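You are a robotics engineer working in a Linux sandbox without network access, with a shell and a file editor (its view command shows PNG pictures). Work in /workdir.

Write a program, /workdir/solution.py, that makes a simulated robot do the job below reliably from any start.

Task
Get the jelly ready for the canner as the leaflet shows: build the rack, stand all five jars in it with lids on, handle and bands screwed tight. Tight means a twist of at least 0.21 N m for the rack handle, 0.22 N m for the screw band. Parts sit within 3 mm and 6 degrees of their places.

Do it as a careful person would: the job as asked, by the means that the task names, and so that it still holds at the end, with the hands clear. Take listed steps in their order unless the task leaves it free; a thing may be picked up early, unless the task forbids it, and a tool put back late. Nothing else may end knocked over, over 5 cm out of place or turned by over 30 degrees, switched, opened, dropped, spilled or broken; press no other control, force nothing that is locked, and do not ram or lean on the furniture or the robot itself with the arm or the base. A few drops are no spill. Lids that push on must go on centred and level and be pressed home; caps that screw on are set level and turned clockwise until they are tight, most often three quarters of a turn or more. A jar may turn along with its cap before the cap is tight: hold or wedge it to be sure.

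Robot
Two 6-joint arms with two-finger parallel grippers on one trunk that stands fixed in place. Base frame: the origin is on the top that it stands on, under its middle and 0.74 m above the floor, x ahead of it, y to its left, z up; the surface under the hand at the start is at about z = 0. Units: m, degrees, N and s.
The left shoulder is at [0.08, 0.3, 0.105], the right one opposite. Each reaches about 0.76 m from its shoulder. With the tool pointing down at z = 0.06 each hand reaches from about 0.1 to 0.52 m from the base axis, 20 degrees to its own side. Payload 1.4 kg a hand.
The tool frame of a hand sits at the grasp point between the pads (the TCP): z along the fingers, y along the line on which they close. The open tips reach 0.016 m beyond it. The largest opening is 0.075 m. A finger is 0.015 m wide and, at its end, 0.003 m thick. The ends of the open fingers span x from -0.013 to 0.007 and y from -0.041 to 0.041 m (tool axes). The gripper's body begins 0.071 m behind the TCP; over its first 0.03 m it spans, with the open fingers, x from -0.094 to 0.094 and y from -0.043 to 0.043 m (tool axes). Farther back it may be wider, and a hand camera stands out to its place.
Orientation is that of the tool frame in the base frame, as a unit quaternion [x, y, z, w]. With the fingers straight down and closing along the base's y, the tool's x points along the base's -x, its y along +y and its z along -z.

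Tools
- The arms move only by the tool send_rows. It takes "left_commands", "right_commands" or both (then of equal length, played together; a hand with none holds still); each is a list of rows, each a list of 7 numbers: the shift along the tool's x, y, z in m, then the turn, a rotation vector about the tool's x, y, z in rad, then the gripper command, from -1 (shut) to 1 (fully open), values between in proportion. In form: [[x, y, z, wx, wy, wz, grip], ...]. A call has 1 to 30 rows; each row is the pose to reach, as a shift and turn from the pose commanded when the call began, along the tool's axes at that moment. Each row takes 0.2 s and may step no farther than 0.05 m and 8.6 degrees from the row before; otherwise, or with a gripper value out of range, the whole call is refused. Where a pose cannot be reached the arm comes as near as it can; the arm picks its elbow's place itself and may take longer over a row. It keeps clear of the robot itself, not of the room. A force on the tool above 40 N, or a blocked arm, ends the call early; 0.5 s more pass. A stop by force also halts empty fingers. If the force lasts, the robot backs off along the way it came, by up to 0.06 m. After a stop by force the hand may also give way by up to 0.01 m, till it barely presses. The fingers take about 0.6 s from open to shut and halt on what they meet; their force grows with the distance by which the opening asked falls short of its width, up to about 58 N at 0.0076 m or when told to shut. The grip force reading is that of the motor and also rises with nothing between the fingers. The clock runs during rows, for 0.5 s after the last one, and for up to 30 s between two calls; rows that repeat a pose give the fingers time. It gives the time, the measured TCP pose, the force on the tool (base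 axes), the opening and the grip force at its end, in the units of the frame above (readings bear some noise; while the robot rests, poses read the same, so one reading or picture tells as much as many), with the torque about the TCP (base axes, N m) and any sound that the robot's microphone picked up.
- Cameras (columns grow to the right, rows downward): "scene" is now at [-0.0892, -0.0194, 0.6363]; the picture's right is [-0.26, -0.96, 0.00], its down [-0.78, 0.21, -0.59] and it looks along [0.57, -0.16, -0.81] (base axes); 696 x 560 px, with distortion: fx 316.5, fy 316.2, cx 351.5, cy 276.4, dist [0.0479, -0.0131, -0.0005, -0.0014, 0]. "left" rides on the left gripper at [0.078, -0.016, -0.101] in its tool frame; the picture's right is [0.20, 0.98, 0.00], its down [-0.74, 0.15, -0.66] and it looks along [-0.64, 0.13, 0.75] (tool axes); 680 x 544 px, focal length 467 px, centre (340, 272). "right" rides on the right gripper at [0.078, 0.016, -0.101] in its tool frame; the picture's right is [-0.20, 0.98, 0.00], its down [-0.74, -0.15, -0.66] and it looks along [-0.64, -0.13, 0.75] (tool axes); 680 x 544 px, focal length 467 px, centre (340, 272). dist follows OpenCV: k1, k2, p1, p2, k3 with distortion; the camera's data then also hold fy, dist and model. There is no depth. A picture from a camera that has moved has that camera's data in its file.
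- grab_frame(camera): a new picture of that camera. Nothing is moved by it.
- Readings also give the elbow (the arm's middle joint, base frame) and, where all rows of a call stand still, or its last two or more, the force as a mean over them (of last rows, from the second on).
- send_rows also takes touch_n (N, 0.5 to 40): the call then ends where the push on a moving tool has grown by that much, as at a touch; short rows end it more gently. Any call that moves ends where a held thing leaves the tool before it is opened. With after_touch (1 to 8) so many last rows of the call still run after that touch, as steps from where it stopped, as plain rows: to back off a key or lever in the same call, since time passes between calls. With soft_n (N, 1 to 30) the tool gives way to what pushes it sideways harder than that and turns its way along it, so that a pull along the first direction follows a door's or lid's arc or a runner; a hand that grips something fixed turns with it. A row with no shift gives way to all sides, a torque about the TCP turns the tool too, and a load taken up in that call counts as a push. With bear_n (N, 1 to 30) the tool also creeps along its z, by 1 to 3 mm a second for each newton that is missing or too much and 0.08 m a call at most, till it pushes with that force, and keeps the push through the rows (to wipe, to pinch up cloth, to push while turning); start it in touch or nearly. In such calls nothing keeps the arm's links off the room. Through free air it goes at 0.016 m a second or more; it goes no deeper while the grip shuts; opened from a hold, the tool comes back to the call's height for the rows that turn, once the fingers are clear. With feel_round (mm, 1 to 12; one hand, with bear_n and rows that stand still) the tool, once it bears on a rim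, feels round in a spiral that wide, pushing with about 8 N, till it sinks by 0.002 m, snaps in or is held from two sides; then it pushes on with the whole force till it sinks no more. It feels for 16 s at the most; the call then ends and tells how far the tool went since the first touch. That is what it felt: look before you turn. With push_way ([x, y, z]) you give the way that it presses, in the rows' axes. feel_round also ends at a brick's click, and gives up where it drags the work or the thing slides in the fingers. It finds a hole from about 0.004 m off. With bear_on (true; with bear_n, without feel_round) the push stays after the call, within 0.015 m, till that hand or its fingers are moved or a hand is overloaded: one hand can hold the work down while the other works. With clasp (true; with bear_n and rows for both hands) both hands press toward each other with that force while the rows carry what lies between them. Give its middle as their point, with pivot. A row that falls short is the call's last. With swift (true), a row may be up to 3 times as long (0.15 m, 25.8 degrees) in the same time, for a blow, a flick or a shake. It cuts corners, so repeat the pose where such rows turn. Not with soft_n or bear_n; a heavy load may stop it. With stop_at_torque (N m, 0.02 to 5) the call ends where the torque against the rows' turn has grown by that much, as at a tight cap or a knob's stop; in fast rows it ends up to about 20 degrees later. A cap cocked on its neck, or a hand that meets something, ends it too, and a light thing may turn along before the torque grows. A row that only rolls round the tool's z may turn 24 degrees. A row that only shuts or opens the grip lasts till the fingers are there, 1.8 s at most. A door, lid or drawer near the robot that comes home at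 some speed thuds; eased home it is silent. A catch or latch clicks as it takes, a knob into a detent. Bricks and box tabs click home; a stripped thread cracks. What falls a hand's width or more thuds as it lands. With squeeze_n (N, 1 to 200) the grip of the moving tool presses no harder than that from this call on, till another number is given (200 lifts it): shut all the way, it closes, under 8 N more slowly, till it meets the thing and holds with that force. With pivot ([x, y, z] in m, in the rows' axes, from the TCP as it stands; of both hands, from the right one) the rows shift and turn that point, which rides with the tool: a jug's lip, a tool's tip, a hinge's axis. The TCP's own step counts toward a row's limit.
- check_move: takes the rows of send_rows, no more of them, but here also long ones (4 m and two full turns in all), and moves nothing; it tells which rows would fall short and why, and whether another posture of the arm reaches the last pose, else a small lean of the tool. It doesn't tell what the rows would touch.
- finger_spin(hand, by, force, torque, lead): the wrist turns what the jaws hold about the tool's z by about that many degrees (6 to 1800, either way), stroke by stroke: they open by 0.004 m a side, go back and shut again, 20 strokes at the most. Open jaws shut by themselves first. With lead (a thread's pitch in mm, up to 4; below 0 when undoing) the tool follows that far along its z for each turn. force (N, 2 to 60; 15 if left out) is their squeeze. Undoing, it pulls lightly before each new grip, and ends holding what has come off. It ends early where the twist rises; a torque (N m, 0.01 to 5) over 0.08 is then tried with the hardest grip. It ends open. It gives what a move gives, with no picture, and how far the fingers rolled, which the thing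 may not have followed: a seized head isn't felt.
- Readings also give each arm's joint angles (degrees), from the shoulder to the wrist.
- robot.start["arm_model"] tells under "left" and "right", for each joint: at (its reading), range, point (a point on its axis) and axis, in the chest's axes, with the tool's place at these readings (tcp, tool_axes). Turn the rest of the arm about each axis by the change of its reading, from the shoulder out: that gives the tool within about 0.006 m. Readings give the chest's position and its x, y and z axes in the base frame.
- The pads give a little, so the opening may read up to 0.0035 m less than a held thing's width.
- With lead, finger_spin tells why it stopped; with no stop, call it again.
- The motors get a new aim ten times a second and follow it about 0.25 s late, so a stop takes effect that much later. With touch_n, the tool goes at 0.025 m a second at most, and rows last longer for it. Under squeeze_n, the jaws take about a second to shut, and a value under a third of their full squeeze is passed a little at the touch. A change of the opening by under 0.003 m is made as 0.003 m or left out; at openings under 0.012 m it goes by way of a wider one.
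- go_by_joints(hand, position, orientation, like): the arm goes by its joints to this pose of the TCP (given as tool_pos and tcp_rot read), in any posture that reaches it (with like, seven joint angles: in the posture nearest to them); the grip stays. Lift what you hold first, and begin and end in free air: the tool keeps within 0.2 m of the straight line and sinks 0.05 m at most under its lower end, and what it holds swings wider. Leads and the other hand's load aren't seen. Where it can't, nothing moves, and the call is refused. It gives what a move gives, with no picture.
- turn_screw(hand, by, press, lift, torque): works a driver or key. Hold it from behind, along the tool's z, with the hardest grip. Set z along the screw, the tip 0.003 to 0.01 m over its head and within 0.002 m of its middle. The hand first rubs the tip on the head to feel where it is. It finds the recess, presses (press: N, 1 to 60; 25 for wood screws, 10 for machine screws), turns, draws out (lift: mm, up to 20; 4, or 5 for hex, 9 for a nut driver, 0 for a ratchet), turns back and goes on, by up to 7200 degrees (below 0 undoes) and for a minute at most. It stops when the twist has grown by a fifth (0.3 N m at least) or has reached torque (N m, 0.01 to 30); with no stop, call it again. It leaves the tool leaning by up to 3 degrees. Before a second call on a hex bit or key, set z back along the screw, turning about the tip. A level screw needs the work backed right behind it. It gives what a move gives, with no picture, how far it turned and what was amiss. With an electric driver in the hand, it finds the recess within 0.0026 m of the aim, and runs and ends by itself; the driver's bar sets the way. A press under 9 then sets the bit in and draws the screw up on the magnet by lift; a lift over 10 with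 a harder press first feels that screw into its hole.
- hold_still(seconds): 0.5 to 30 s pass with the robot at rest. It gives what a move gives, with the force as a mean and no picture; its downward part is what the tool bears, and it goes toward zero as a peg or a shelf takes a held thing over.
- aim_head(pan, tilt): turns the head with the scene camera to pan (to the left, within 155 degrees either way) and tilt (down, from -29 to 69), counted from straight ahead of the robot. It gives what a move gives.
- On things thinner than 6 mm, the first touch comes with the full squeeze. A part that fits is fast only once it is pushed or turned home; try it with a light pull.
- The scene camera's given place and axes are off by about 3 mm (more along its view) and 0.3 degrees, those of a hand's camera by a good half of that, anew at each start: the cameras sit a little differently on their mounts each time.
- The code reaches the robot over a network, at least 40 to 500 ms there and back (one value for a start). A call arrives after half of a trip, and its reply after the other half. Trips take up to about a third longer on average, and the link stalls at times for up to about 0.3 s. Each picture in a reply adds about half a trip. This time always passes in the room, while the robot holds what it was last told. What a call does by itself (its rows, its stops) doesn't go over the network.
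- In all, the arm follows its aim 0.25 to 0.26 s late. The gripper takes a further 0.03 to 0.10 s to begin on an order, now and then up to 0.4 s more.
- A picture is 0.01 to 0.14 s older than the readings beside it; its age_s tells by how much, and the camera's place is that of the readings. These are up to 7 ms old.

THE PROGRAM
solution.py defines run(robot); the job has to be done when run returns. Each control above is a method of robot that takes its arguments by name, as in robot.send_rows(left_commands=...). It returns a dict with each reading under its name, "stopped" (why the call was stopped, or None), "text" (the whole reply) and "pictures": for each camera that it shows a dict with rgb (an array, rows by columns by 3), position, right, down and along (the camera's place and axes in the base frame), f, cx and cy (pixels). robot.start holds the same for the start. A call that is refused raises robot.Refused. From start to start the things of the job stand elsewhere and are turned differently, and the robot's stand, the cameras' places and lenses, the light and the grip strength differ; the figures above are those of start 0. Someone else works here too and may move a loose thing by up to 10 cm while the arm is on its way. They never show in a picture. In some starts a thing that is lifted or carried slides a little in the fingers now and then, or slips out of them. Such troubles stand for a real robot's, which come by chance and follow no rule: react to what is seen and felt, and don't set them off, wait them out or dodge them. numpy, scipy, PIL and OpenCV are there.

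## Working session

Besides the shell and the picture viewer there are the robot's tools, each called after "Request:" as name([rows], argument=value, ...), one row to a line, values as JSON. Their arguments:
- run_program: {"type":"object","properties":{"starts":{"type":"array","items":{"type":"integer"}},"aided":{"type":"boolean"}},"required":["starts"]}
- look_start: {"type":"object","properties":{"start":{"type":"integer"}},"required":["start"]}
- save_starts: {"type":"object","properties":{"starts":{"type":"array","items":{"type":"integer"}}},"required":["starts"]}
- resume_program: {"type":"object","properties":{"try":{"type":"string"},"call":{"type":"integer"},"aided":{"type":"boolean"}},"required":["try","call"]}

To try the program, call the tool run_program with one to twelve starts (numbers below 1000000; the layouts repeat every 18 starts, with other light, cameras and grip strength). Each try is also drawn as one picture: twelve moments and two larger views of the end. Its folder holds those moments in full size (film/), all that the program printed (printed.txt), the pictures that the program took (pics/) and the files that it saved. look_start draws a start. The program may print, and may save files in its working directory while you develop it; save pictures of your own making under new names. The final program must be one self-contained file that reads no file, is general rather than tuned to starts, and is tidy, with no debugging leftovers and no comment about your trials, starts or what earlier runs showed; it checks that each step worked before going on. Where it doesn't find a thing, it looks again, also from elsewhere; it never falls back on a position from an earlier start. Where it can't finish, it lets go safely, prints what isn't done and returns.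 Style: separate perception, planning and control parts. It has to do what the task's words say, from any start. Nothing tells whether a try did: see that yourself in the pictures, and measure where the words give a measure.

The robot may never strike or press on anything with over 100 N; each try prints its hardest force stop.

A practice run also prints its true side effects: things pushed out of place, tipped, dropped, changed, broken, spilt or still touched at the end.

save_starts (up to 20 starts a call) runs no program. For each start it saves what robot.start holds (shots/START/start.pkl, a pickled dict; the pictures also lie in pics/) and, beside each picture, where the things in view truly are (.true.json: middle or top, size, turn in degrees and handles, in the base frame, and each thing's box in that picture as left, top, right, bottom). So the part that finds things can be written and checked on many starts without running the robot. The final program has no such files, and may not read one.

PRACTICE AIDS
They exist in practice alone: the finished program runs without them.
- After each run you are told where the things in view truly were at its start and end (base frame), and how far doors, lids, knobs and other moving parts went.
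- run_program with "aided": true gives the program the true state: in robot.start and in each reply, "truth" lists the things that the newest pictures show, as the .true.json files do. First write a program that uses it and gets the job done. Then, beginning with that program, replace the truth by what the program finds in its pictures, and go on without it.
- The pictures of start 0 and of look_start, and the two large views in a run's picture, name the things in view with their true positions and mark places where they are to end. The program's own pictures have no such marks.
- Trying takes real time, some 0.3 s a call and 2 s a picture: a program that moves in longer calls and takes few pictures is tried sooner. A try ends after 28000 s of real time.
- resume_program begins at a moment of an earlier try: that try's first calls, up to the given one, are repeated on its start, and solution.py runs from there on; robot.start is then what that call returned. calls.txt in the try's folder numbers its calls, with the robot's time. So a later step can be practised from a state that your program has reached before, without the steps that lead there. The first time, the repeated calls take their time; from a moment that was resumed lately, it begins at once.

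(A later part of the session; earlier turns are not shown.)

```bash
cd /workdir; cat dev/src/41_hand*
```

```text
# ---------------------------------------------------------------------------
# Control: what a hand can do with a part
# ---------------------------------------------------------------------------

HARDEST_GRIP = 60
HANDLE_TWIST, BAND_TWIST = 0.3, 0.35    # N m as felt, well over what counts as tight

# A band goes on near side first: its tilt, and its shift away from the camera and up, from over the lid.
BAND_WAY = ((BAND_TILT, -0.0025, 0.008), (BAND_TILT, -0.0025, 0.0008), (BAND_TILT, 0.0025, 0.0005),
            (0, 0.002, -0.003), (0, 0, -0.007))


class Hand(Arm):
    def __init__(self, link, side, world):
        super().__init__(link, side)
        self.world = world
        self.cargo, self.grip = None, None    # the part that it holds, in tool axes, and how

    @property
    def foot(self):
        return self.cargo.frame[:3, 3]

    @property
    def carried(self):
        return self.tool @ self.cargo.frame

    @property
    def mover(self):
        return Mover(self.model, self.grip.width if self.cargo else self.opening, self.cargo)

    def holds(self, grip):
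        return abs(self.width + 0.001 - grip.width) < 0.0035

    # Getting about

    def go(self, tool, room=None):
        """Goes to a pose by a free route."""
        corners = self.mover.route(self.tool, tool, room or Room(self.world.columns()))
        if corners is None:
            raise Setback(f'the {self.side} arm finds no free way')
        note('go', legs=[round(100 * span(a, b)) for a, b in zip(corners, corners[1:])], to=tool)  #dev
        for a, b in zip(corners, corners[1:]):
            self.drive(a, b, span(a, b) / (0.032 if self.cargo else 0.042))
            if np.abs(self.q - b).max() > 0.04:
                note('ASTRAY', by=np.degrees(self.q - b))  #dev
                self.reset_aim()
                self.drive(self.q, b, 2)

    def park(self):
        if travel(self.tool, parked(self.side)) > 0.08:
            self.go(parked(self.side))

    def retreat(self, far=0.035):
        """Draws the fingers back along their length, as far as the arm can."""
        for tool in (backed(self.tool, far * share) for share in (1, 0.7, 0.4)):
            if self.model.joints(tool, 0) is not None:
                return self.move(tool)

    # Taking up and setting down

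    def close_on(self, part, grip, tool, squeeze):
        """Goes the last of the way and grips. Returns the part's pose in tool axes."""
        for _ in range(2):
            self.move(tool, 0.01)
            if np.linalg.norm(gap(self.tool, tool)[:3]) < 0.002:
                break
        before = self.tool  #dev
        self.shut(squeeze)
        note('shut', width=self.width * 1e3, miss=gap(tool, before), moved=gap(before, self.tool))  #dev
        if not self.holds(grip):
            raise Setback(f'the fingers missed the {part.kind.name}')
        held = inverse(self.tool) @ part.frame
        return shifted(held, -apply(held, grip.height * UP) * (0, 1, 0))

    def take(self, part, grip, tool, backs=(APPROACH, APPROACH / 2)):
        """Comes up to a part, looking at it from these distances, and grips it."""
        self.opening = grip.opening
        self.go(backed(tool, backs[0]))
        for count in range(5):
            before, seen = part.frame, locate(self.look(), self.world, part, 0.008 if count else 0.02)
            if seen is None:
                self.world.lose(part)
                raise Setback(f'the {part.kind.name} is not where it was')
            part.frame, part.sure, tool = seen, True, seen @ inverse(before) @ tool
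            if seen[:3, 2] @ before[:3, 2] < 0.85 or part.kind is LID and seen[2, 3] < before[2, 3] - 0.006:
                raise Setback(f'the {part.kind.name} lies otherwise than it seemed to')
            if count >= len(backs) - 1 and distance(*(apply(f, grip.height * UP) for f in (before, seen))) < 0.004:
                break
            room = Room(self.world.columns(part))
            if part in self.world.loose and self.mover.crowding(backed(tool, 0, 0.004), room)[0] > 1:
                better = stance(self.model, part.kind, grip, Spot(seen, empty=False), inverse(seen) @ tool, room)[1]
                tool = tool if better is None else better
            self.go(backed(tool, backs[min(count + 1, len(backs) - 1)]))
        self.cargo, self.grip = Part(part.kind, self.close_on(part, grip, tool, grip.squeeze)), grip
        self.load = part.kind.weight
        self.world.take(part)

    def lift(self):
        """Raises the cargo from where it stood or lay, and clear of the stud or the rings if that was in the rack."""
        if self.world.in_rack(self.carried[:3, 3]):
            self.move(backed(self.tool, 0, max(self.cargo.kind.entry + HOVER - self.carried[2, 3], 0.01)), 0.008)
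        else:
            self.move(lifted(self.carried, self.tool), 0.012)

    def see_cargo(self):
        """Looks how the cargo sits in the fingers. Returns the view with the cargo masked, or None if that's hidden."""
        view = self.look()
        if not self.holds(self.grip):
            raise Setback(f'the {self.cargo.kind.name} has slipped')
        hide_nearer(view, [part for part in self.world.racked() if part.kind is HANDLE], self.carried[:3, 3])
        if (held := locate_in_hand(view, self.tool, self.cargo, self.grip)) is None:
            return None
        self.cargo.frame = held
        hide_part(view, Part(self.cargo.kind, self.carried))
        return view

    def over(self, frame, height):
        """The tool's pose from which the shoulder alone would lower the cargo by this height into that pose."""
        q = self.model.joints(frame @ inverse(self.cargo.frame), 0)
        if q is None:
            raise Setback(f'the place for the {self.cargo.kind.name} is out of reach')
        return forward(self.side, self.landing(q, self.foot, frame[2, 3] + height))

    def facing(self, spot, room):
        """The pose that the cargo is to take at a spot: that way round which suits the arm."""
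        tool = stance(self.model, self.cargo.kind, self.grip, spot, inverse(self.cargo.frame), room)[1]
        if tool is None:
            raise Setback(f'no room to put the {self.cargo.kind.name} down')
        return tool @ self.cargo.frame

    def let_go(self):
        self.cargo, self.load = None, 0.0
        self.press(0)
        self.open(self.grip.opening)
        self.retreat()

    def set_down(self, spot):
        """Brings the cargo to a resting spot and lowers it till it stands."""
        kind, frame = self.cargo.kind, self.facing(spot, Room(self.world.columns()))
        self.go(self.over(frame, 0.025))
        self.see_cargo()
        self.move(self.over(frame, HOVER))
        self.lower(self.foot, frame[2, 3] - 0.008)
        note('set down', at=self.carried, truth=(kind, frame))  #dev
        self.world.loose.append(Part(kind, frame, sure=True))
        self.let_go()

    def abandon(self):
        """Lowers the cargo onto whatever is below it and lets go."""
        with suppress(Setback):
            self.lower(self.foot, -0.005, touch_n=6)
        self.let_go()

    # Putting into the rack

    def aim_at(self, place, spin):
        """Hovers with the cargo till it and its place show in line. Returns the pose in which it is to enter."""
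        world, kind = self.world, self.cargo.kind
        rise, hover = pose(place=(kind.entry - kind.seat) * UP), HOVER + 0.006 * (kind is BAND)
        entry = world.rack @ world.seat(kind, place) @ rise @ spin
        for count in range(5):
            tool = self.over(entry, hover)
            if travel(self.tool, tool) > 0.03:
                self.go(tool)
            else:
                self.move(tool)
            if (view := self.see_cargo()) is None or (seat := locate_seat(view, world, kind, place)) is None:
                hover += 0.005
                continue
            entry = levelled(seat @ rise) @ spin
            miss = gap(forward(self.side, self.landing(self.q, self.foot, entry[2, 3])) @ self.cargo.frame, entry)
            note('aim', miss=miss)  #dev
            if count > 2 or np.linalg.norm(miss[:3]) < 0.0025 and np.linalg.norm(miss[3:]) < 0.03:
                return entry
        raise Setback(f"the {kind.name} or its place doesn't show")

    def feel_down(self, entry, depth):
        """Lowers the cargo through its entry pose, by that depth at most. Returns how far it has gone in."""
        self.trim(self.foot, entry[:3, 3], self.cargo.kind.slack)
        sunk = entry[2, 3] - self.lower(self.foot, entry[2, 3] - depth)
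        note('lowered', sunk=1e3 * sunk, off=1e3 * (self.carried - entry)[:2, 3], truth=(self.cargo.kind, entry))  #dev
        return sunk

    def slide_in(self, entry):
        """Lowers the cargo onto the stud or into its ring. Returns whether it went all the way."""
        depth = self.cargo.kind.entry - self.cargo.kind.seat
        if self.feel_down(entry, 0.01) < 0.005:
            return False
        self.move(shifted(entry, -depth * UP) @ inverse(self.cargo.frame), 0.006)
        self.press(3)
        note('slid', above=1e3 * (self.carried[2, 3] - entry[2, 3] + depth))  #dev
        if self.carried[2, 3] < entry[2, 3] - depth + 0.0035:
            return True
        self.move(backed(entry @ inverse(self.cargo.frame), 0, 0.005), 0.006)
        return False

    def lay_on(self, entry):
        """Lowers the lid till it, or a fingertip beside it, is on the jar's rim. Returns whether that is so."""
        return self.feel_down(entry, 0.006) > -0.004

    def start_on(self, entry):
        """Sets the handle on the stud and gives it a first turn. Returns whether it stands on the thread."""
        self.feel_down(entry, 0.009)
        self.turn(entry, -FIRST_TURN, push=-5 * UP)
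        self.press(1)
        rack = None if (view := self.see_cargo()) is None else locate_rack(view, self.world)
        stud = entry[:3, 3] if rack is None else apply(rack, STUD_TOP * UP)
        note('turned on', foot=(self.carried[:3, 3] - stud) * 1e3, truth=(HANDLE, entry))  #dev
        if distance(self.carried[:3, 3], stud) < 0.002:
            return True
        self.turn(entry, FIRST_TURN + 0.1, push=0 * UP)
        return False

    def tilt_on(self, entry):
        """Works the band over its lid. Returns whether it has sunk onto the jar's thread."""
        level = entry @ inverse(self.cargo.frame)
        away = np.cross(level[:3, 1], UP)
        keys = [shifted(tipped(level, entry[:3, 3], tilt), out * away + up * UP) for tilt, out, up in BAND_WAY]
        self.move(keys[0], 0.01)
        for start, end in zip(keys, keys[1:]):
            self.pass_through([blend(start, end, part) for part in (0.25, 0.5, 0.75, 1)])
        note('tilted on', foot=1e3 * (self.carried - entry)[:3, 3], truth=(BAND, entry))  #dev
        return self.carried[2, 3] < entry[2, 3] - 0.0045

    def put_in(self, place, room):
        """Brings the cargo to its place in the rack and lets go once it sits there."""
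        world, kind = self.world, self.cargo.kind
        seat = world.rack @ world.seat(kind, place)
        spin = inverse(seat) @ self.facing(Spot(seat, place), room)
        enter = {HANDLE: self.start_on, LID: self.lay_on, BAND: self.tilt_on}.get(kind, self.slide_in)
        for _ in range(4):
            if enter(self.aim_at(place, spin)):
                world.put(kind, place)
                return self.let_go()
            self.move(forward(self.side, self.landing(self.q, self.foot, self.carried[2, 3] + 0.012)), 0.006)
        raise Setback(f"the {kind.name} doesn't go into its place")

    # Screwing

    def sight(self, part, place):
        """Looks where a part in the rack stands now. Returns whether it shows."""
        if (seen := locate_racked(self.look(), self.world, part.kind.shape, part.frame, place)) is not None:
            part.frame = pose(part.frame[:3, :3], seen[:3, 3])
        return seen is not None

    def stroke(self, part, hold, halts, push):
        """Grips a part in the rack and turns it clockwise, halting at these angles to feel the twist.

        Lets go and returns True as soon as that has been high twice; else it turns back for the next stroke."""
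        grip, made, high = part.kind.grips[0], 0, 0
        self.close_on(part, grip, part.frame @ hold, HARDEST_GRIP)
        start = self.tool
        for angle in halts:
            self.turn(part.frame, made - angle, turned(start, part.frame, -made), -push * UP)
            made, high = angle, (high + 1) * (self.twist_about(part.frame) > HANDLE_TWIST)
            note('stroke', deg=np.degrees(made), z=part.frame[2, 3] * 1e3, twist=self.twist_about(part.frame), force=self.force, truth=(part.kind, part.frame), truth2=('plate', part.frame))  #dev
            if high == 2:
                break
        self.press(0)
        self.open(grip.width + TURNING_PLAY)
        if high < 2:
            self.turn(part.frame, made, backed(turned(part.frame @ hold, part.frame, -made), 0.008))
        return high == 2


def wring(twister, holder):
    """Turns the band of a jar that both hands hold till both feel it tight. Returns whether they did."""
    for _ in range(14):
        start, jar = twister.tool, twister.carried
        idle = np.array([hand.twist_about(jar) for hand in (twister, holder)])
        for angle in np.linspace(0, TWIST, 12)[1:]:
            twister.pass_through([turned(start, jar, -angle)], 0 * UP)
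            felt = np.abs([hand.twist_about(jar) for hand in (twister, holder)] - idle)
            note('wring', deg=np.degrees(angle), felt=felt, idle=idle, force=np.r_[twister.force, holder.force], w=1e3 * np.array([twister.width, holder.width]), truth=(BAND, jar), truth2=(JAR, jar))  #dev
            if felt.min() > BAND_TWIST:
                twister.press(0)
                return True
        twister.press(0)
        twister.open(twister.grip.width + TURNING_PLAY)
        twister.move(start)
        twister.shut(HARDEST_GRIP)
    return False
```

```bash
cd /workdir; cat dev/src/50_job*
```

```text
# ---------------------------------------------------------------------------
# The job
# ---------------------------------------------------------------------------

ATTEMPTS, MOST_SETBACKS = 6, 40    # for one step in a row, and in all
FREE_RUN, MOST_RUN = np.radians([1100, 2400])    # turning of the handle: till it may get tight, and at most
RUN_DOWN = np.radians(450)    # what a band takes from the top of its thread to the lid


class Job:
    def __init__(self, robot):
        self.link, self.world = Link(robot), World()
        self.hands = {side: Hand(self.link, side, self.world) for side in SIDES}
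        self.head_home = self.head = tuple(robot.start['head pan, tilt'])
        self.setbacks = 0
        self.shunned = Counter()    # extra costs of the grasps that have failed

    @property
    def planner(self):
        return Planner(self.world, {side: hand.model for side, hand in self.hands.items()}, self.shunned)

    def use(self, side):
        """One hand, with the other out of its way."""
        self.hands[opposite(side)].park()
        return self.hands[side]

    # Looking about

    def head_view(self, pan=0, tilt=0):
        aim = self.head_home[0] + pan, min(self.head_home[1] + tilt, 68)
        if aim != self.head:
            self.head = aim
            self.link.call('aim_head', pan=aim[0], tilt=aim[1])
        view = View(self.link.picture('scene'))
        hide_robot(view, self.hands.values())
        return view

    def head_views(self):
        yield from (self.head_view(*aim) for aim in ((0, 0), (30, 8), (-30, 8), (0, -15)))

    def hand_views(self, side, tools, room):
        for tool in tools:
            if self.hands[side].mover.crowding(tool, room)[0] < 2:
                self.use(side).go(tool, room)
                yield self.hands[side].look()

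    def rack_views(self):
        """Views of the rack by the nearer hand."""
        middle = self.world.rack[:3, 3]
        side = min(SIDES, key=lambda side: distance(BASES[side], middle))
        yield from self.hand_views(side, plate_lookouts(self.hands[side].model, middle), Room(self.world.columns()))

    def all_views(self):
        """Views of the table, the likeliest to show something new first."""
        heads = self.head_views()
        for chosen, count in ((slice(1), 1), (slice(1, None), 3)):
            for hand in self.hands.values():
                hand.park()
            yield from itertools.islice(heads, count)
            for side, hand in self.hands.items():
                yield from self.hand_views(side, list(lookouts(hand.model))[chosen], Room(self.world.columns()))
        yield from self.rack_views()

    def search(self, kinds):
        """Looks about till no part of these kinds is missing."""
        views = self.all_views()
        while any(map(self.world.missing, kinds)):
            if (view := next(views, None)) is None:
                self.world.ghosts.clear()
                break
            self.world.update(view)
            note('survey', world=self.world)  #dev

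    def find_rack(self):
        """Looks afresh where the rack stands and how it is turned. Returns the view that showed it."""
        for hand in self.hands.values():
            hand.park()
        self.world.follow_plate(self.head_view())
        for view in self.rack_views():
            if locate_rack(view, self.world, wide=True) is not None:
                return view
        raise Setback("the rack doesn't show")

    # Getting ready

    def clear_view(self):
        """Lifts the hands and swings the arms aside."""
        for swing in (0, 1):
            for hand in self.hands.values():
                q = solve_joints(hand.side, parked(hand.side)) * (swing, 1, 1, 1, 1, 1)
                hand.drive(hand.q, q, 5 + 9 * swing)

    def find_table(self):
        for view in self.head_views():
            if self.world.find_furniture(view):
                self.world.update(view)
                note('survey', world=self.world)  #dev
                return
        raise Setback("the rack plate, the mats or the leaflet don't show")

    def calibrate(self):
        """Finds out, by looking at the plate in several postures, where the hands and their cameras truly are."""
        middle, sightings, mounts = self.world.rack[:3, 3], [], {}
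        room = Room([(outline, radius + 0.015, height + 0.025) for outline, radius, height in self.world.columns()])
        for side, hand in self.hands.items():
            views, count = [], len(sightings)
            for view in self.hand_views(side, plate_lookouts(hand.model, middle), room):
                views.append(view)
                if sighting := sight_plate(view, middle):
                    read = solve_joints(side, view.told @ inverse(camera_mount(side)))
                    sightings.append(dict(side=side, read=read, ways=hand.ways.copy(), plate=sighting[0]))
            hand.go(parked(side), room)
            mounts[side] = find_mount(side, views) if len(sightings) > count + 3 else None
            if mounts[side] is None:
                self.find_table()
                raise Setback(f"the {side} hand's camera doesn't show the plate and the fingers well enough")
        models, plate, errors = calibrate(sightings, mounts, middle)
        note('calibrated', errors=errors * 1e3, moved=(plate[:2, 3] - middle[:2]) * 1e3, truth=('plate', plate))  #dev
        if errors.max() > 0.004:
            self.find_table()
            raise Setback('the sightings of the plate disagree')
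        for side, hand in self.hands.items():
            hand.model = models[side]
        self.world.rack = plate @ RACK_ON_PLATE

    # The steps of the leaflet

    def install(self, kind):
        """Gets one more part of a kind into the rack, by way of resting spots if need be."""
        world = self.world
        for _ in range(5):
            world.update(self.head_view())
            self.search([kind])
            if (hop := self.planner.next_hop(kind, world.open_places(kind))) is None:
                world.doubt(kind)
                raise Setback(f'no {kind.name} is within reach')
            note('HOP', kind.name, hop=hop)  #dev
            hand, hop.part.frame, place = self.use(hop.side), hop.frame, hop.spot.place
            with self.trying(kind, hop.side, hop.lean):
                hand.take(hop.part, hop.grip, hop.tool)
                hand.lift()
                if place is None:
                    hand.set_down(hop.spot)
                else:
                    hand.put_in(place, self.planner.seat_room(kind, place))
                    return self.check_seat(hand.look(), kind, place)
        raise Setback(f'the {kind.name} gets no nearer to its place')

    @contextmanager
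    def trying(self, *grasp_key):
        """Makes a grasp less likely to be chosen again if what is done with it fails."""
        try:
            yield
        except Setback:
            self.shunned[grasp_key] += 0.6
            raise

    def check_seat(self, view, kind, place):
        """Makes sure that a part sits well in the rack. One that doesn't counts as loose again."""
        world = self.world
        off = measure_seated(view, world, kind, place)
        note('SEATED', kind.name, place=place, off=off, truth=(kind, world.rack @ world.seat(kind, place)), truth2=(JAR if kind in (LID, BAND) else 'plate', world.rack @ world.seat(kind, place)))  #dev
        clamped = kind.count == 1 and (HANDLE, 0) in world.placed
        if not clamped and not sits_well(kind, off):
            world.unseat(kind, place)
            raise Setback(f"the {kind.name} doesn't sit well")

    def reach_for(self, kind, place):
        """Brings a hand to a part in the rack that is to be turned.

        Returns the hand, the part, the tool's pose in its frame and the angle of a stroke."""
        part = Part(kind, self.world.rack @ self.world.placed[kind, place])
        if (turning := self.planner.turning(kind, place, part.frame)) is None:
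            raise Setback(f'no room to turn the {kind.name}')
        side, tool, angle = turning
        note('TURNING', side, deg=np.degrees(angle), q=np.degrees(solve_joints(side, tool)))  #dev
        hand = self.use(side)
        hand.opening = kind.grips[0].width + TURNING_PLAY
        hold = inverse(part.frame) @ tool
        for back in (0.025, 0.01):
            hand.go(backed(part.frame @ hold, back))
            if not hand.sight(part, place):
                raise Setback(f"the {kind.name} doesn't show in its place")
        return hand, part, hold, angle

    def tighten_handle(self, place):
        """Screws the handle down, feeling for the twist, and bearing on the plate so that it doesn't turn along."""
        hand, part, hold, angle = self.reach_for(HANDLE, place)
        while self.world.handle_turn < MOST_RUN:
            near_end = self.world.handle_turn + angle > FREE_RUN
            halts = np.linspace(0, angle, int(angle / 0.18) + 2 if near_end else 3)[1:]
            self.world.handle_turn += angle
            if hand.stroke(part, hold, halts, 14 if near_end else 6):
                note('HANDLE TIGHT', total=np.degrees(self.world.handle_turn))  #dev
                self.world.tight.add((HANDLE, place))
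                hand.retreat(0.025)
                return self.check_seat(self.find_rack(), DIVIDER, place)
            hand.sight(part, place)
        raise Setback("the handle doesn't get tight")

    def run_down(self, place):
        """Screws a band down as far as it goes before the jar turns along."""
        hand, part, hold, angle = self.reach_for(BAND, place)
        count, top = int(np.ceil(RUN_DOWN / angle)), part.frame[2, 3]
        for done in range(1, 2 * count):
            hand.stroke(part, hold, [RUN_DOWN / count], 8)
            hand.sight(part, place)
            if done >= count and part.frame[2, 3] < max(top - 0.0028, JAR.seat + BAND_ON_JAR + 0.001):
                note('RUN DOWN', top=1e3 * top, now=1e3 * part.frame[2, 3], strokes=done)  #dev
                self.world.seal(place, part.frame)
                return hand.retreat(0.025)
        self.world.unseat(BAND, place)
        raise Setback("the band hasn't caught its thread")

    def tighten_band(self, place):
        """Lifts a jar by its band, tightens that while the other hand holds the glass, and stands the jar back."""
        world = self.world
        jar = Part(SEALED_JAR, world.rack @ world.placed[SEALED_JAR, place])
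        room = self.planner.seat_room(SEALED_JAR, place)
        for side, lean, tool in self.planner.lifts(place)[:5]:
            if meeting := self.planner.meeting(side, inverse(tool) @ jar.frame, room):
                break
        else:
            raise Setback('the hands find no place to meet')
        note('LIFT', side, lean=lean, q=np.degrees(solve_joints(side, tool)), meet=meeting[0] @ inverse(tool) @ jar.frame)  #dev
        twister, holder = self.use(side), self.hands[opposite(side)]
        with self.trying(SEALED_JAR, side, lean):
            twister.take(jar, SEALED_JAR.grips[0], tool, (0.03,))
            del world.placed[SEALED_JAR, place]
            twister.lift()
            twister.go(meeting[0])
            self.hold_glass(holder, twister, meeting[1])
            if not wring(twister, holder):
                raise Setback("the band doesn't get tight")
            world.tight.add((SEALED_JAR, place))
            self.withdraw(holder)
            twister.put_in(place, room)
        self.check_seat(twister.look(), SEALED_JAR, place)

    def hold_glass(self, holder, carrier, hold):
        """Grips the jar that the other hand carries."""
        carrier.see_cargo()
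        jar = Part(SEALED_JAR, carrier.carried)
        holder.opening = GLASS_GRIP.opening
        holder.go(backed(jar.frame @ hold, APPROACH), self.room_beside(carrier))
        for back in (APPROACH / 2, 0):
            if (seen := locate_carried(holder.look(), carrier, jar.frame)) is not None:
                jar.frame = seen
            if back:
                holder.move(backed(jar.frame @ hold, back))
        holder.close_on(jar, GLASS_GRIP, jar.frame @ hold, GLASS_GRIP.squeeze)

    def room_beside(self, hand):
        return Room(self.world.columns(), hand.mover.body(hand.tool, hand.q))

    def withdraw(self, hand):
        """Takes an empty hand away from whatever it is at, and parks it."""
        if travel(hand.tool, parked(hand.side)) > 0.08:
            if hand.opening < hand.width - 0.003:
                hand.press(0)
                hand.open(min(hand.width + 0.02, FULL_OPENING))
            hand.retreat(APPROACH)
            hand.go(parked(hand.side), self.room_beside(self.hands[opposite(hand.side)]))

    # Setbacks

    def recover(self):
        """Sets down what a hand still holds and gets both arms out of the way."""
        for hand in self.hands.values():
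            if hand.cargo and hand.opening:
                hand.shut(hand.grip.squeeze)
            if hand.cargo and not hand.holds(hand.grip):
                self.world.upset.add(hand.cargo.kind)
                hand.cargo, hand.load = None, 0.0
        for hand in sorted(self.hands.values(), key=lambda hand: hand.cargo is not None):
            if hand.cargo:
                with suppress(Setback):
                    hand.lift()
                if (spot := self.planner.nearest_rest(hand.side, hand.cargo, hand.grip)) is None:
                    raise Setback(f'no room to set the {hand.cargo.kind.name} down')
                hand.set_down(spot)
            self.withdraw(hand)

    def attempt(self, step, *arguments):
        """Tries a step. Returns whether it has worked."""
        try:
            step(*arguments)
        except Setback as setback:
            self.setbacks += 1
            print(f'Setback: {setback}.')
            note('SETBACK', str(setback), trace=True)  #dev
            return False
        return True

    def persist(self, step):
        return any(self.attempt(step) for _ in range(ATTEMPTS))

    def steps_left(self):
        """The steps that can be taken now, in the leaflet's order."""
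        screwing = {HANDLE: self.tighten_handle, BAND: self.run_down, SEALED_JAR: self.tighten_band}
        for kind in (SEALED_JAR, *KINDS):
            yield from ((screwing[kind], place) for place in self.world.not_tight(kind))
            if self.world.open_places(kind):
                yield self.install, kind

    def work(self):
        self.clear_view()
        if not (self.persist(self.find_table) and self.persist(self.calibrate)):
            return
        self.attempt(self.search, KINDS)
        failures = Counter()
        while step := next((step for step in self.steps_left() if failures[step] < ATTEMPTS), None):
            if self.attempt(*step):
                del failures[step]
                continue
            failures[step] += 1
            if self.setbacks > MOST_SETBACKS or not self.persist(self.recover):
                return
            if failures[step] % 2 == 0:
                self.attempt(self.find_rack)

    def finish(self):
        """Lets go, clears the hands and says what is left undone."""
        if self.world.rack is not None and not self.attempt(self.recover):
            for hand in self.hands.values():
                if hand.cargo:
                    self.attempt(hand.abandon)
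            self.attempt(self.recover)
        undone = self.world.undone()
        print('Not done: ' + '; '.join(undone) + '.' if undone else 'The rack is built and all five jars are sealed.')


def run(robot):
    job = Job(robot)
    watch(job)  #dev
    job.attempt(job.work)
    job.finish()
```

```bash
cd /workdir; cat dev/src/30_room* dev/src/31_plan*
```

```text
# ---------------------------------------------------------------------------
# Planning: free space and routes through it
# ---------------------------------------------------------------------------

def box_points(low, high, step=0.009):
    """Points on the faces of a box."""
    ticks = [np.linspace(a, b, int(abs(b - a) / step) + 2) for a, b in zip(low, high)]
    points = np.stack(np.meshgrid(*ticks), -1).reshape(-1, 3)
    return points[np.any((points == low) | (points == high), axis=1)]


def tube_points(a, b, radius, step=0.02):
    """Points on the wall of a tube from a to b."""
    middles, ways = along_line(a, b, int(np.linalg.norm(np.subtract(b, a)) / step) + 2)
    across = np.linalg.svd(ways[:1])[2][1:]
    return (middles[:, None] + radius * ring(10)[0][:, :2] @ across).reshape(-1, 3)


@cache
def hand_points(side, width):
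    """Points on the hand's skin, in tool axes."""
    pieces = [box_points(PALM.min(0), PALM.max(0), 0.012),
              apply(camera_mount(side), box_points((-0.0115, -0.0115, -0.023), (0.0115, 0.0115, 0))),
              tube_points((0.08, 0, -0.11), (-0.02, 0, -0.114), 0.007, 0.012),
              tube_points((-0.044, 0, -0.086), (-0.044, 0, -0.2), 0.031), tube_points((-0.08, 0, -0.086), (-0.08, 0, -0.11), 0.018)]
    for z in np.linspace(0.0155, -0.066, 16):
        low, high, thick = (np.interp(-z, -FINGER_LEVELS[:, 0], FINGER_LEVELS[:, k]) for k in (1, 2, 3))
        for y in (width / 2, width / 2 + thick):
            line = np.linspace((low, y, z), (high, y, z), int((high - low) / 0.008) + 2)
            pieces += [line, line * (1, -1, 1)]
    return np.vstack(pieces)


COLUMN = tube_points((0, 0, 0), (0, 0, 0.14), 0.055)
UPPER_ARM = tube_points((0.02, 0, 0.09), (0.02, 0, 0.39), 0.05)
FOREARM = np.vstack([tube_points((0.06, 0, 0.425), (0.28, 0, 0.429), 0.04),
                     tube_points((0.02, -0.05, 0.369), (0.02, 0.05, 0.369), 0.05)])
WRIST = np.vstack([tube_points((0.24, 0, 0.355), (0.37, 0, 0.355), 0.034),
                   tube_points((0.265, -0.045, 0.429), (0.265, 0.045, 0.429), 0.036)])


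CHANCE = np.random.default_rng(0)
LEVERS = np.array([0.35, 0.35, 0.3, 0.22, 0.2, 0.1])    # m that the hand moves for a radian of each joint
REACH_MARKS = np.array([(0, 0, 0.02), (0.1, 0, -0.1), (-0.1, 0.05, -0.06), (-0.1, -0.05, -0.06)])


def travel(a, b):
    """How far the hand's outermost corners move from one pose to another."""
    return np.linalg.norm(apply(a, REACH_MARKS) - apply(b, REACH_MARKS), axis=1).max()


def backed(tool, back, up=0.0):
    return shifted(tool, up * UP - back * tool[:3, 2])


class Room:
    """The height of whatever stands on each spot of the table, with everything grown by several margins."""

    MARGINS = (0.014, 0.008, 0.003, 0.0)
    CELL = 0.002
    CORNER = np.array([-0.5, -0.9])
    SHAPE = np.array([900, 650])

    def __init__(self, columns, bodies=None):
        """A column is a ground outline, a radius round that and a height. Bodies are points on the other arm."""
        self.bodies = None if bodies is None else cKDTree(bodies)
        self.tops = np.empty((len(self.MARGINS), *self.SHAPE), np.float32)
        for top, margin in zip(self.tops, self.MARGINS):
            top[:] = 0.3 * margin
            for outline, radius, height in sorted(columns, key=lambda column: column[2]):
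                cells = np.round((np.reshape(outline, (-1, 3))[:, :2] - self.CORNER) / self.CELL * 8).astype(np.int32)
                level = height + margin * (1 if height > 0.02 else 0.3)
                cv2.fillConvexPoly(top, cells, level, shift=3)
                cv2.polylines(top, [cells[np.r_[:len(cells), 0]]], False, level,
                              max(1, round(2 * (radius + margin) / self.CELL)), shift=3)

    def cells(self, points):
        cells = ((points[..., :2] - self.CORNER) / self.CELL + 0.5).astype(int)
        return np.clip(cells[..., 1], 0, self.SHAPE[0] - 1), np.clip(cells[..., 0], 0, self.SHAPE[1] - 1)

    def crowding(self, points):
        """How many of the margins these points break."""
        rows, columns = self.cells(points)
        broken = int(np.sum(np.any(points[:, 2] <= self.tops[:, rows, columns], axis=1)))
        if self.bodies is not None and broken < len(self.MARGINS):
            nearest = self.bodies.query(points[::2], distance_upper_bound=0.03)[0].min()
            broken = max(broken, int(np.sum(nearest < np.add(self.MARGINS, 0.008))))
        return broken


class Mover:
    """An arm with a certain opening and cargo (a part in tool axes), for asking where it may be."""

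    def __init__(self, model, width, cargo=None, looking=False):
        """If it is looking, the line from its camera to the fingers has to be free, too."""
        self.model, self.side, self.cargo = model, model.side, cargo
        self.points = hand_points(self.side, round(width, 3))
        if looking:
            self.points = np.vstack([self.points, np.linspace(model.mount[:3, 3], (0, 0, 0.03), 21)[1:13]])
        if cargo:
            self.points = np.vstack([self.points, hull_points(cargo.kind, cargo.frame)])

    def body(self, tool, q):
        links = link_frames(self.side, q)
        return np.vstack([apply(tool, self.points), apply(links[2], FOREARM), apply(links[3], WRIST)])

    def crowding(self, tool, room, margin=0.03):
        """How many of the room's margins the arm breaks in this pose, and its joints; infinitely many out of reach."""
        q = self.model.joints(tool, margin)
        return np.inf if q is None else room.crowding(self.body(tool, q)), q

    def route(self, start, goal, room):
        """A free way between two poses, as wide of things as may be: the joints at its corners, or None."""
        ends = [(end, *self.crowding(end, room, -0.1)) for end in (start, goal)]
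        if any(q is None for _, _, q in ends):
            return None
        lowest = min(start[2, 3], goal[2, 3], 0.08) - 0.012
        steepest = self.cargo and max(map(self.tilt, (start, goal))) + self.cargo.kind.tilt

        def fits(q):
            tool = forward(self.side, q)
            if tool[2, 3] < lowest or self.cargo and self.tilt(tool) > steepest:
                return False
            crowding, solved = self.crowding(tool, room, -0.1)
            allowed = max(usual, *(min(tight, 3) - int(travel(tool, end) / 0.03) for end, tight, _ in ends))
            return crowding <= allowed and abs(solved[0] - q[0]) < 0.01 and self.wrist_radius(tool) > 0.04

        limits = JOINT_LOW + self.model.offset + 0.05, JOINT_HIGH + self.model.offset - 0.05
        for usual, tries in ((0, 250), (1, 250), (2, 1200)):
            if corners := find_way(ends[0][2], ends[1][2], limits, fits, tries):
                return straighten(corners, fits)
        return None

    def tilt(self, tool):
        return np.arccos(np.clip((tool @ self.cargo.frame)[2, 2], -1, 1))

    def wrist_radius(self, tool):
        return distance(apply(tool, WRIST_CENTRE), BASES[self.side])


def span(a, b):
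    """About how far the hand moves between two joint positions."""
    return np.linalg.norm((b - a) * LEVERS, axis=-1)


def steps(a, b):
    return np.linspace(a, b, int(span(a, b) / 0.008) + 2)[1:]


def is_free(a, b, fits):
    path = steps(a, b)
    return all(fits(path[k]) for k in sorted(range(len(path) - 1), key=lambda k: -(k + 1 & ~k)))


def find_way(start, goal, limits, fits, tries):
    """Grows a tree of free straight moves from either end, toward random aims and each other, till they meet."""
    if is_free(start, goal, fits):
        return [start, goal]
    trees = [[start]], [[goal]]
    for count in range(tries):
        aim = np.clip(start + (goal - start) * CHANCE.uniform(-0.2, 1.2, 6) + CHANCE.normal(0, 0.3, 6), *limits)
        chains = {}
        for end in (count % 2, 1 - count % 2):
            chain = trees[end][span(np.array([chain[-1] for chain in trees[end]]), aim).argmin()]
            if reached := list(itertools.takewhile(fits, steps(chain[-1], aim))):
                trees[end].extend(chain + [q] for q in reached[::-4])
                chain = chain + reached[-1:]
            chains[end], aim = chain, chain[-1]
        if span(chains[0][-1], chains[1][-1]) < 1e-6:
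            return chains[0] + chains[1][-2::-1]
    return None


def straighten(corners, fits):
    """Shortens a way by going, from either end in turn, straight to the farthest point that can be reached."""
    for _ in range(4 if len(corners) > 2 else 0):
        points = [corners[0], *itertools.chain(*(steps(a, b)[::-3][::-1] for a, b in zip(corners, corners[1:])))]
        reached = [0]
        while (here := reached[-1]) < len(points) - 1:
            farther = range(len(points) - 1, here + 1, -1)
            reached.append(next((k for k in farther if is_free(points[here], points[k], fits)), here + 1))
        corners = [points[k] for k in reached[::-1]]
    return corners


# ---------------------------------------------------------------------------
# Planning: grasps, and the hops by which a part gets to its place
# ---------------------------------------------------------------------------

CROWDING_COSTS = (0, 0.7, 2.5, 7)
HOP_COST = 3.0
APPROACH, HOVER, TURNING_PLAY = 0.06, 0.016, 0.01
BAND_TILT, TWIST, FIRST_TURN = np.radians([9, 33, 70])
END_FOR_END = pose(rot((0, np.pi, 0)), 0.026 * UP)    # the spacer is the same either way up


@dataclass
class Spot:
    """A pose for a part: its place in the rack if that has a number, else somewhere outside it."""

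    frame: np.ndarray
    place: int = None
    cost: float = 0.0
    empty: bool = True    # the part is yet to be lowered onto it


@dataclass
class Hop:
    """One arm takes a part, which lies at `frame`, and brings it to a spot."""

    part: Part
    frame: np.ndarray
    side: str
    grip: Grip
    lean: float
    tool: np.ndarray
    spot: Spot
    cost: float


def grasp(grip, lean, phase=0):
    """The tool's pose in the frame of a part that it holds."""
    return backed(tool_pose(grip.height * UP, np.radians(phase), np.radians(lean)), grip.depth)


def turned(tool, frame, angle):
    """The tool's pose after the part at `frame` has been turned about its axis."""
    return frame @ pose(rot(UP * angle)) @ inverse(frame) @ tool


def tipped(tool, centre, angle):
    """The tool's pose when it leans farther by turning about a point."""
    return pose(rot(-angle * tool[:3, 1]), centre) @ shifted(tool, -centre)


def lifted(frame, tool):
    """The tool's pose after it has lifted a part from where it stood or lay."""
    return backed(tool, 0, 0.025) if abs(frame[2, 2]) > 0.7 else backed(tool, 0.02, 0.012)


def picking_poses(frame, tool):
    return [backed(tool, 0, 0.004), backed(tool, APPROACH), backed(tool, APPROACH / 2), lifted(frame, tool)]


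def seating_poses(kind, frame, tool):
    poses = [backed(tool, 0, 0.002), backed(tool, 0, kind.entry - kind.seat + HOVER), backed(tool, 0.035)]
    if kind is HANDLE:
        poses += [backed(turned(tool, frame, -FIRST_TURN * part), 0, 0.005) for part in (0.35, 0.7, 1.05)]
    if kind is BAND:
        poses.append(backed(tipped(tool, frame[:3, 3], BAND_TILT), 0, 0.01))
    return poses


def strain(q, tool):
    """How awkward a posture is."""
    spare = np.minimum(q - JOINT_LOW, JOINT_HIGH - q)
    return 0.25 * q[5] ** 2 + 0.6 * q[4] ** 2 + 3 * tool[2, 1] ** 2 + 5 * np.sum(np.maximum(0.25 - spare, 0))


def stance(model, kind, grip, spot, hold, room):
    """The cost and the tool pose of the best way round to hold a part so at a spot."""
    mover, options, best = Mover(model, grip.opening, looking=True), [], (np.inf, None)
    for k in range(kind.folds):
        tool = spot.frame @ pose(rot(UP * 2 * np.pi * k / kind.folds)) @ hold
        if abs(tool[2, 1]) < 0.52 and (q := model.joints(tool, 0.07)) is not None:
            if not spot.empty or shoulder_lever(model.side, q, spot.frame[:3, 3]) > 0.12:
                options.append((strain(q, tool), k, tool))
    for cost, _, tool in sorted(options):
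        worst = 0
        for passed in picking_poses(spot.frame, tool) if spot.place is None else seating_poses(kind, spot.frame, tool):
            if worst >= len(CROWDING_COSTS) or cost + CROWDING_COSTS[worst] >= best[0]:
                break
            worst = max(worst, mover.crowding(passed, room, 0.04)[0])
        if worst < len(CROWDING_COSTS) and cost + CROWDING_COSTS[worst] < best[0]:
            best = cost + CROWDING_COSTS[worst], tool
    return best


def parked(side):
    """A pose in which an arm hides nothing of the work from the head."""
    return forward(side, np.radians([112 * np.sign(BASES[side][1]), 10, -15, -15, 0, 0]))


def lookouts(model):
    """Poses from which a hand's camera sees the table, first of all what the arm's base hides from the head."""
    base = BASES[model.side]
    for radius, height, lean in ((0.15, 0.15, -0.12), (0.34, 0.2, 0.35)):
        for swing in np.radians([60, 5, -50]) * np.sign(base[1]):
            tools = (tool_pose(base + (radius + more) * heading(swing) + height * UP, swing, lean + more)
                     for more in np.arange(0, 0.1, 0.01))
            yield from itertools.islice((tool for tool in tools if model.joints(tool, 0.05) is not None), 1)


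def plate_lookouts(model, middle):
    """Unlike postures in which a hand's camera sees the plate."""
    toward, far = bearing(middle - BASES[model.side]), distance(middle, BASES[model.side])
    for turn, back, height, lean in ((0, 0.14, 0.17, 10), (-55, 0.08, 0.16, 12), (-30, 0.04, 0.15, 25), (0, 0.18, 0.21, 25),
                                     (30, 0.04, 0.15, 25), (55, 0.08, 0.16, 12), (0, 0.08, 0.14, 5)):
        yaw = toward + np.radians(turn) * min(1, 0.3 / far) ** 1.5
        tools = (pose(rot(np.radians(lean + 40 * more) * heading(toward - np.pi / 2)) @ tool_pose(0, yaw)[:3, :3],
                      middle - (back + more) * heading(yaw) + height * UP) for more in np.arange(0, 0.3, 0.01))
        yield from itertools.islice((tool for tool in tools if model.joints(tool, 0.05) is not None), 1)


class Planner:
    def __init__(self, world, models, shunned):
        self.world, self.models, self.shunned = world, models, shunned

    def seat_room(self, kind, place):
        """The room without what belongs in this place."""
        return Room(self.world.columns(skip=place) if kind.count > 1 else self.world.columns(without=kind))

    def free_points(self, room, radius, count):
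        """Level spots near the rack that have free space of this radius and more round them."""
        world, sides = self.world, [mat[1, 3] for mat in self.world.mats]
        free = cv2.distanceTransform((room.tops[-1] < MAT_TOP + 1e-3).view(np.uint8), cv2.DIST_L2, 5) * Room.CELL
        points = np.array([(x, y, 0) for x in np.arange(0.13, world.leaflet[0, 3] - 0.05, 0.015)
                           for y in np.arange(min(sides) - 0.1, max(sides) + 0.1, 0.015)])
        from_rack = np.hypot(*(points - world.rack[:3, 3])[:, :2].T)
        spare = np.minimum(free[room.cells(points)], from_rack - PLATE_RADIUS) - radius
        chosen = []
        for k in np.argsort(from_rack - 2 * np.minimum(spare, 0.05)):
            if (len(chosen) < count and spare[k] > 0.02 and abs(world.inside_mat(points[k])) > min(radius, 0.045) + 0.012
                    and all(distance(points[k], other) > 0.065 for other in chosen)):
                chosen.append(points[k] + world.ground(points[k]) * UP)
        return chosen

    def rests(self, part, room):
        """Spots where a part may be set down on its way. A lid is best taken up again from a puck."""
        kind = part.kind
        if kind is LID:
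            spots = [Spot(pose(place=puck * (1, 1, 0) + (PUCK_TOP + 0.002) * UP)) for puck in self.world.pucks
                     if all(distance(puck, other.middle) > 0.045 for other in self.world.loose if other is not part)]
            return spots + [Spot(shifted(LID.falls[0], point), cost=6) for point in self.free_points(room, 0.022, 4)]
        spots = [Spot(pose(place=point), cost=2 * (kind is HANDLE))
                 for point in self.free_points(room, kind.hull[0][0], 14)]
        if kind in (SPACER, HANDLE) or kind is BAND and BAND in self.world.upset:
            half = kind.hull[-1][2] / 2
            spots += [Spot(shifted(rest, point), cost=1 + 4 * (kind is BAND))
                      for point in self.free_points(room, max(half, kind.hull[0][0]) + 0.01, 5)
                      for rest in lying(half, kind.hull[-1][0], range(0, 360, 45))]
        return spots

    def nearest_rest(self, side, cargo, grip):
        """The best spot for setting down what a hand holds, or None."""
        room = Room(self.world.columns())
        options = [(stance(self.models[side], cargo.kind, grip, spot, inverse(cargo.frame), room)[0] + spot.cost, spot)
                   for spot in self.rests(cargo, room)]
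        return min((option for option in options if option[0] < np.inf), key=first, default=(0, None))[1]

    def holds(self, kind, spot, room):
        """For each arm and grasp, the cost and the tool pose of holding a part at this spot."""
        found = {}
        for side, grip in itertools.product(SIDES, kind.grips if spot.place is None else kind.grips[:1]):
            if distance(spot.frame[:3, 3], BASES[side]) > 0.72:
                continue
            for lean, phase in itertools.product(grip.leans, range(0, 360 // kind.folds, 12)):
                hold = grasp(grip, lean, phase)
                if (kind.shape.contains(apply(hold, hand_points(side, grip.width + 0.003))).any()
                        or spot.place is not None and not kind.seat_leans[0] <= lean <= kind.seat_leans[1]):
                    continue
                cost, tool = stance(self.models[side], kind, grip, spot, hold, room)
                if tool is not None:
                    slant = np.arccos(min(-tool[2, 2], 1)) if spot.place is None else 1.5 * np.radians(lean)
                    found[side, grip, lean, phase] = cost + spot.cost + slant ** 2 + self.shunned[kind, side, lean], tool
        return found

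    def next_hop(self, kind, places):
        """The first hop of the cheapest way to get one of the loose parts of a kind into one of these places."""
        parts = [part for part in self.world.loose if part.kind is kind]
        rooms = {part: Room(self.world.columns(part)) for part in parts}
        picks = [(part, frame, self.holds(kind, Spot(frame, empty=False), rooms[part])) for part in parts
                 for frame in [part.frame] + [part.frame @ END_FOR_END] * (kind is SPACER)]
        picks, onward = [pick for pick in picks if pick[2]], {}
        for place in places:
            spot = Spot(self.world.rack @ self.world.seat(kind, place), place)
            self.merge(onward, spot, self.holds(kind, spot, self.seat_room(kind, place)), 0)
        best = self.cheapest(picks, onward)
        if not picks or best and best.cost < 2 * HOP_COST:
            return best
        part = min(picks, key=lambda pick: min(map(first, pick[2].values())))[0]
        rests = [(spot, self.holds(kind, spot, rooms[part])) for spot in self.rests(part, rooms[part])]
        for _ in range(3):
            before = dict(onward)
            for spot, holds in rests:
                rest = min((cost + before[key][0] for key, (cost, _) in holds.items() if key in before), default=np.inf)
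                self.merge(onward, spot, holds, rest + HOP_COST)
        by_rests = self.cheapest([pick for pick in picks if pick[0] is part], onward)
        return min(filter(None, (best, by_rests)), key=lambda hop: hop.cost, default=None)

    @staticmethod
    def merge(onward, spot, holds, rest):
        """Notes this spot as the one to go to with each grasp for which it is the cheapest so far."""
        for key, (cost, _) in holds.items():
            if cost + rest < onward.get(key, (np.inf,))[0]:
                onward[key] = cost + rest, spot

    @staticmethod
    def cheapest(picks, onward):
        hops = [Hop(part, frame, *key[:3], tool, onward[key][1], cost + onward[key][0])
                for part, frame, holds in picks for key, (cost, tool) in holds.items() if key in onward]
        return min(hops, key=lambda hop: hop.cost, default=None)

    def turning(self, kind, place, frame):
        """The arm, tool pose and angle for the longest clockwise strokes on a part in the rack, or None."""
        room, grip, options, step = self.seat_room(kind, place), kind.grips[0], [], np.pi / 18
        for side, lean in itertools.product(SIDES, LEANS):
            mover, looker = (Mover(self.models[side], grip.width + TURNING_PLAY, None, looking) for looking in (0, 1))
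            tools = [turned(frame @ grasp(grip, lean), frame, -k * step) for k in range(36)]
            crowding = np.array([mover.crowding(tool, room, 0.07)[0] for tool in tools])
            for start, tool in enumerate(tools):
                at_start = max(looker.crowding(backed(tool, back), room, 0.07)[0] for back in (0.01, 0.025))
                for count in range(3, 19 if kind is HANDLE else 10):
                    if (worst := max(at_start, np.roll(crowding, -start)[:count + 1].max())) >= len(CROWDING_COSTS):
                        break
                    middle = tools[(start + count // 2) % 36]
                    cost = (25 / count + CROWDING_COSTS[int(worst)] + 2 * np.radians(lean) ** 2
                            + strain(solve_joints(side, middle), middle))
                    options.append((cost, side, tool, count * step))
        return min(options, key=first)[1:] if options else None

    def lifts(self, place):
        """The arms, leans and tool poses that can take a sealed jar out of its ring, the best first."""
        spot = Spot(self.world.rack @ self.world.placed[SEALED_JAR, place], place)
        holds = self.holds(SEALED_JAR, spot, self.seat_room(SEALED_JAR, place))
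        return [(side, lean, tool) for (side, _, lean, _), (_, tool) in sorted(holds.items(), key=lambda h: h[1][0])]

    def meeting(self, side, held, room):
        """Where one hand can twist a jar's band while the other holds its glass.

        Returns the first one's pose and the other's in the jar's frame, or None."""
        other, width = opposite(side), SEALED_JAR.grips[0].width + TURNING_PLAY
        twister, bare = Mover(self.models[side], width, Part(SEALED_JAR, held)), Mover(self.models[side], width)
        holder, best = Mover(self.models[other], FULL_OPENING), (0.012, None)
        for z, tilt, x, y in itertools.product((0.08, 0.11, 0.14), (35, 50), (0.2, 0.16, 0.24, 0.28),
                                               (0.06, 0.12, 0, -0.06)):
            foot = np.array([x, np.sign(BASES[side][1]) * y, z])
            toward = bearing(foot - BASES[other])
            jar = pose(rot(np.radians(tilt) * heading(toward + np.pi / 2)), foot)
            for lean in (85, 70):
                hold = jar @ grasp(GLASS_GRIP, lean + tilt, np.degrees(toward))
                crowding, q = holder.crowding(hold, room, 0.15)
                if crowding or holder.crowding(backed(hold, APPROACH), room, 0.1)[0]:
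                    continue
                body = cKDTree(holder.body(hold, q))
                for spin in np.radians(range(0, 360, 20)):
                    tools = [turned(jar @ inverse(held), jar, spin - angle) for angle in (0, TWIST / 2, TWIST)]
                    states = [twister.crowding(tool, room, 0.1) for tool in tools]
                    if not any(crowding for crowding, _ in states):
                        arms = np.vstack([bare.body(tool, q) for tool, (_, q) in zip(tools, states)])
                        between = min(body.query(arms, distance_upper_bound=0.04)[0].min(), 0.04)
                        best = max(best, (between, (tools[0], inverse(tools[0] @ held) @ hold)), key=first)
            if best[0] > 0.026:
                break
        return best[1]
```

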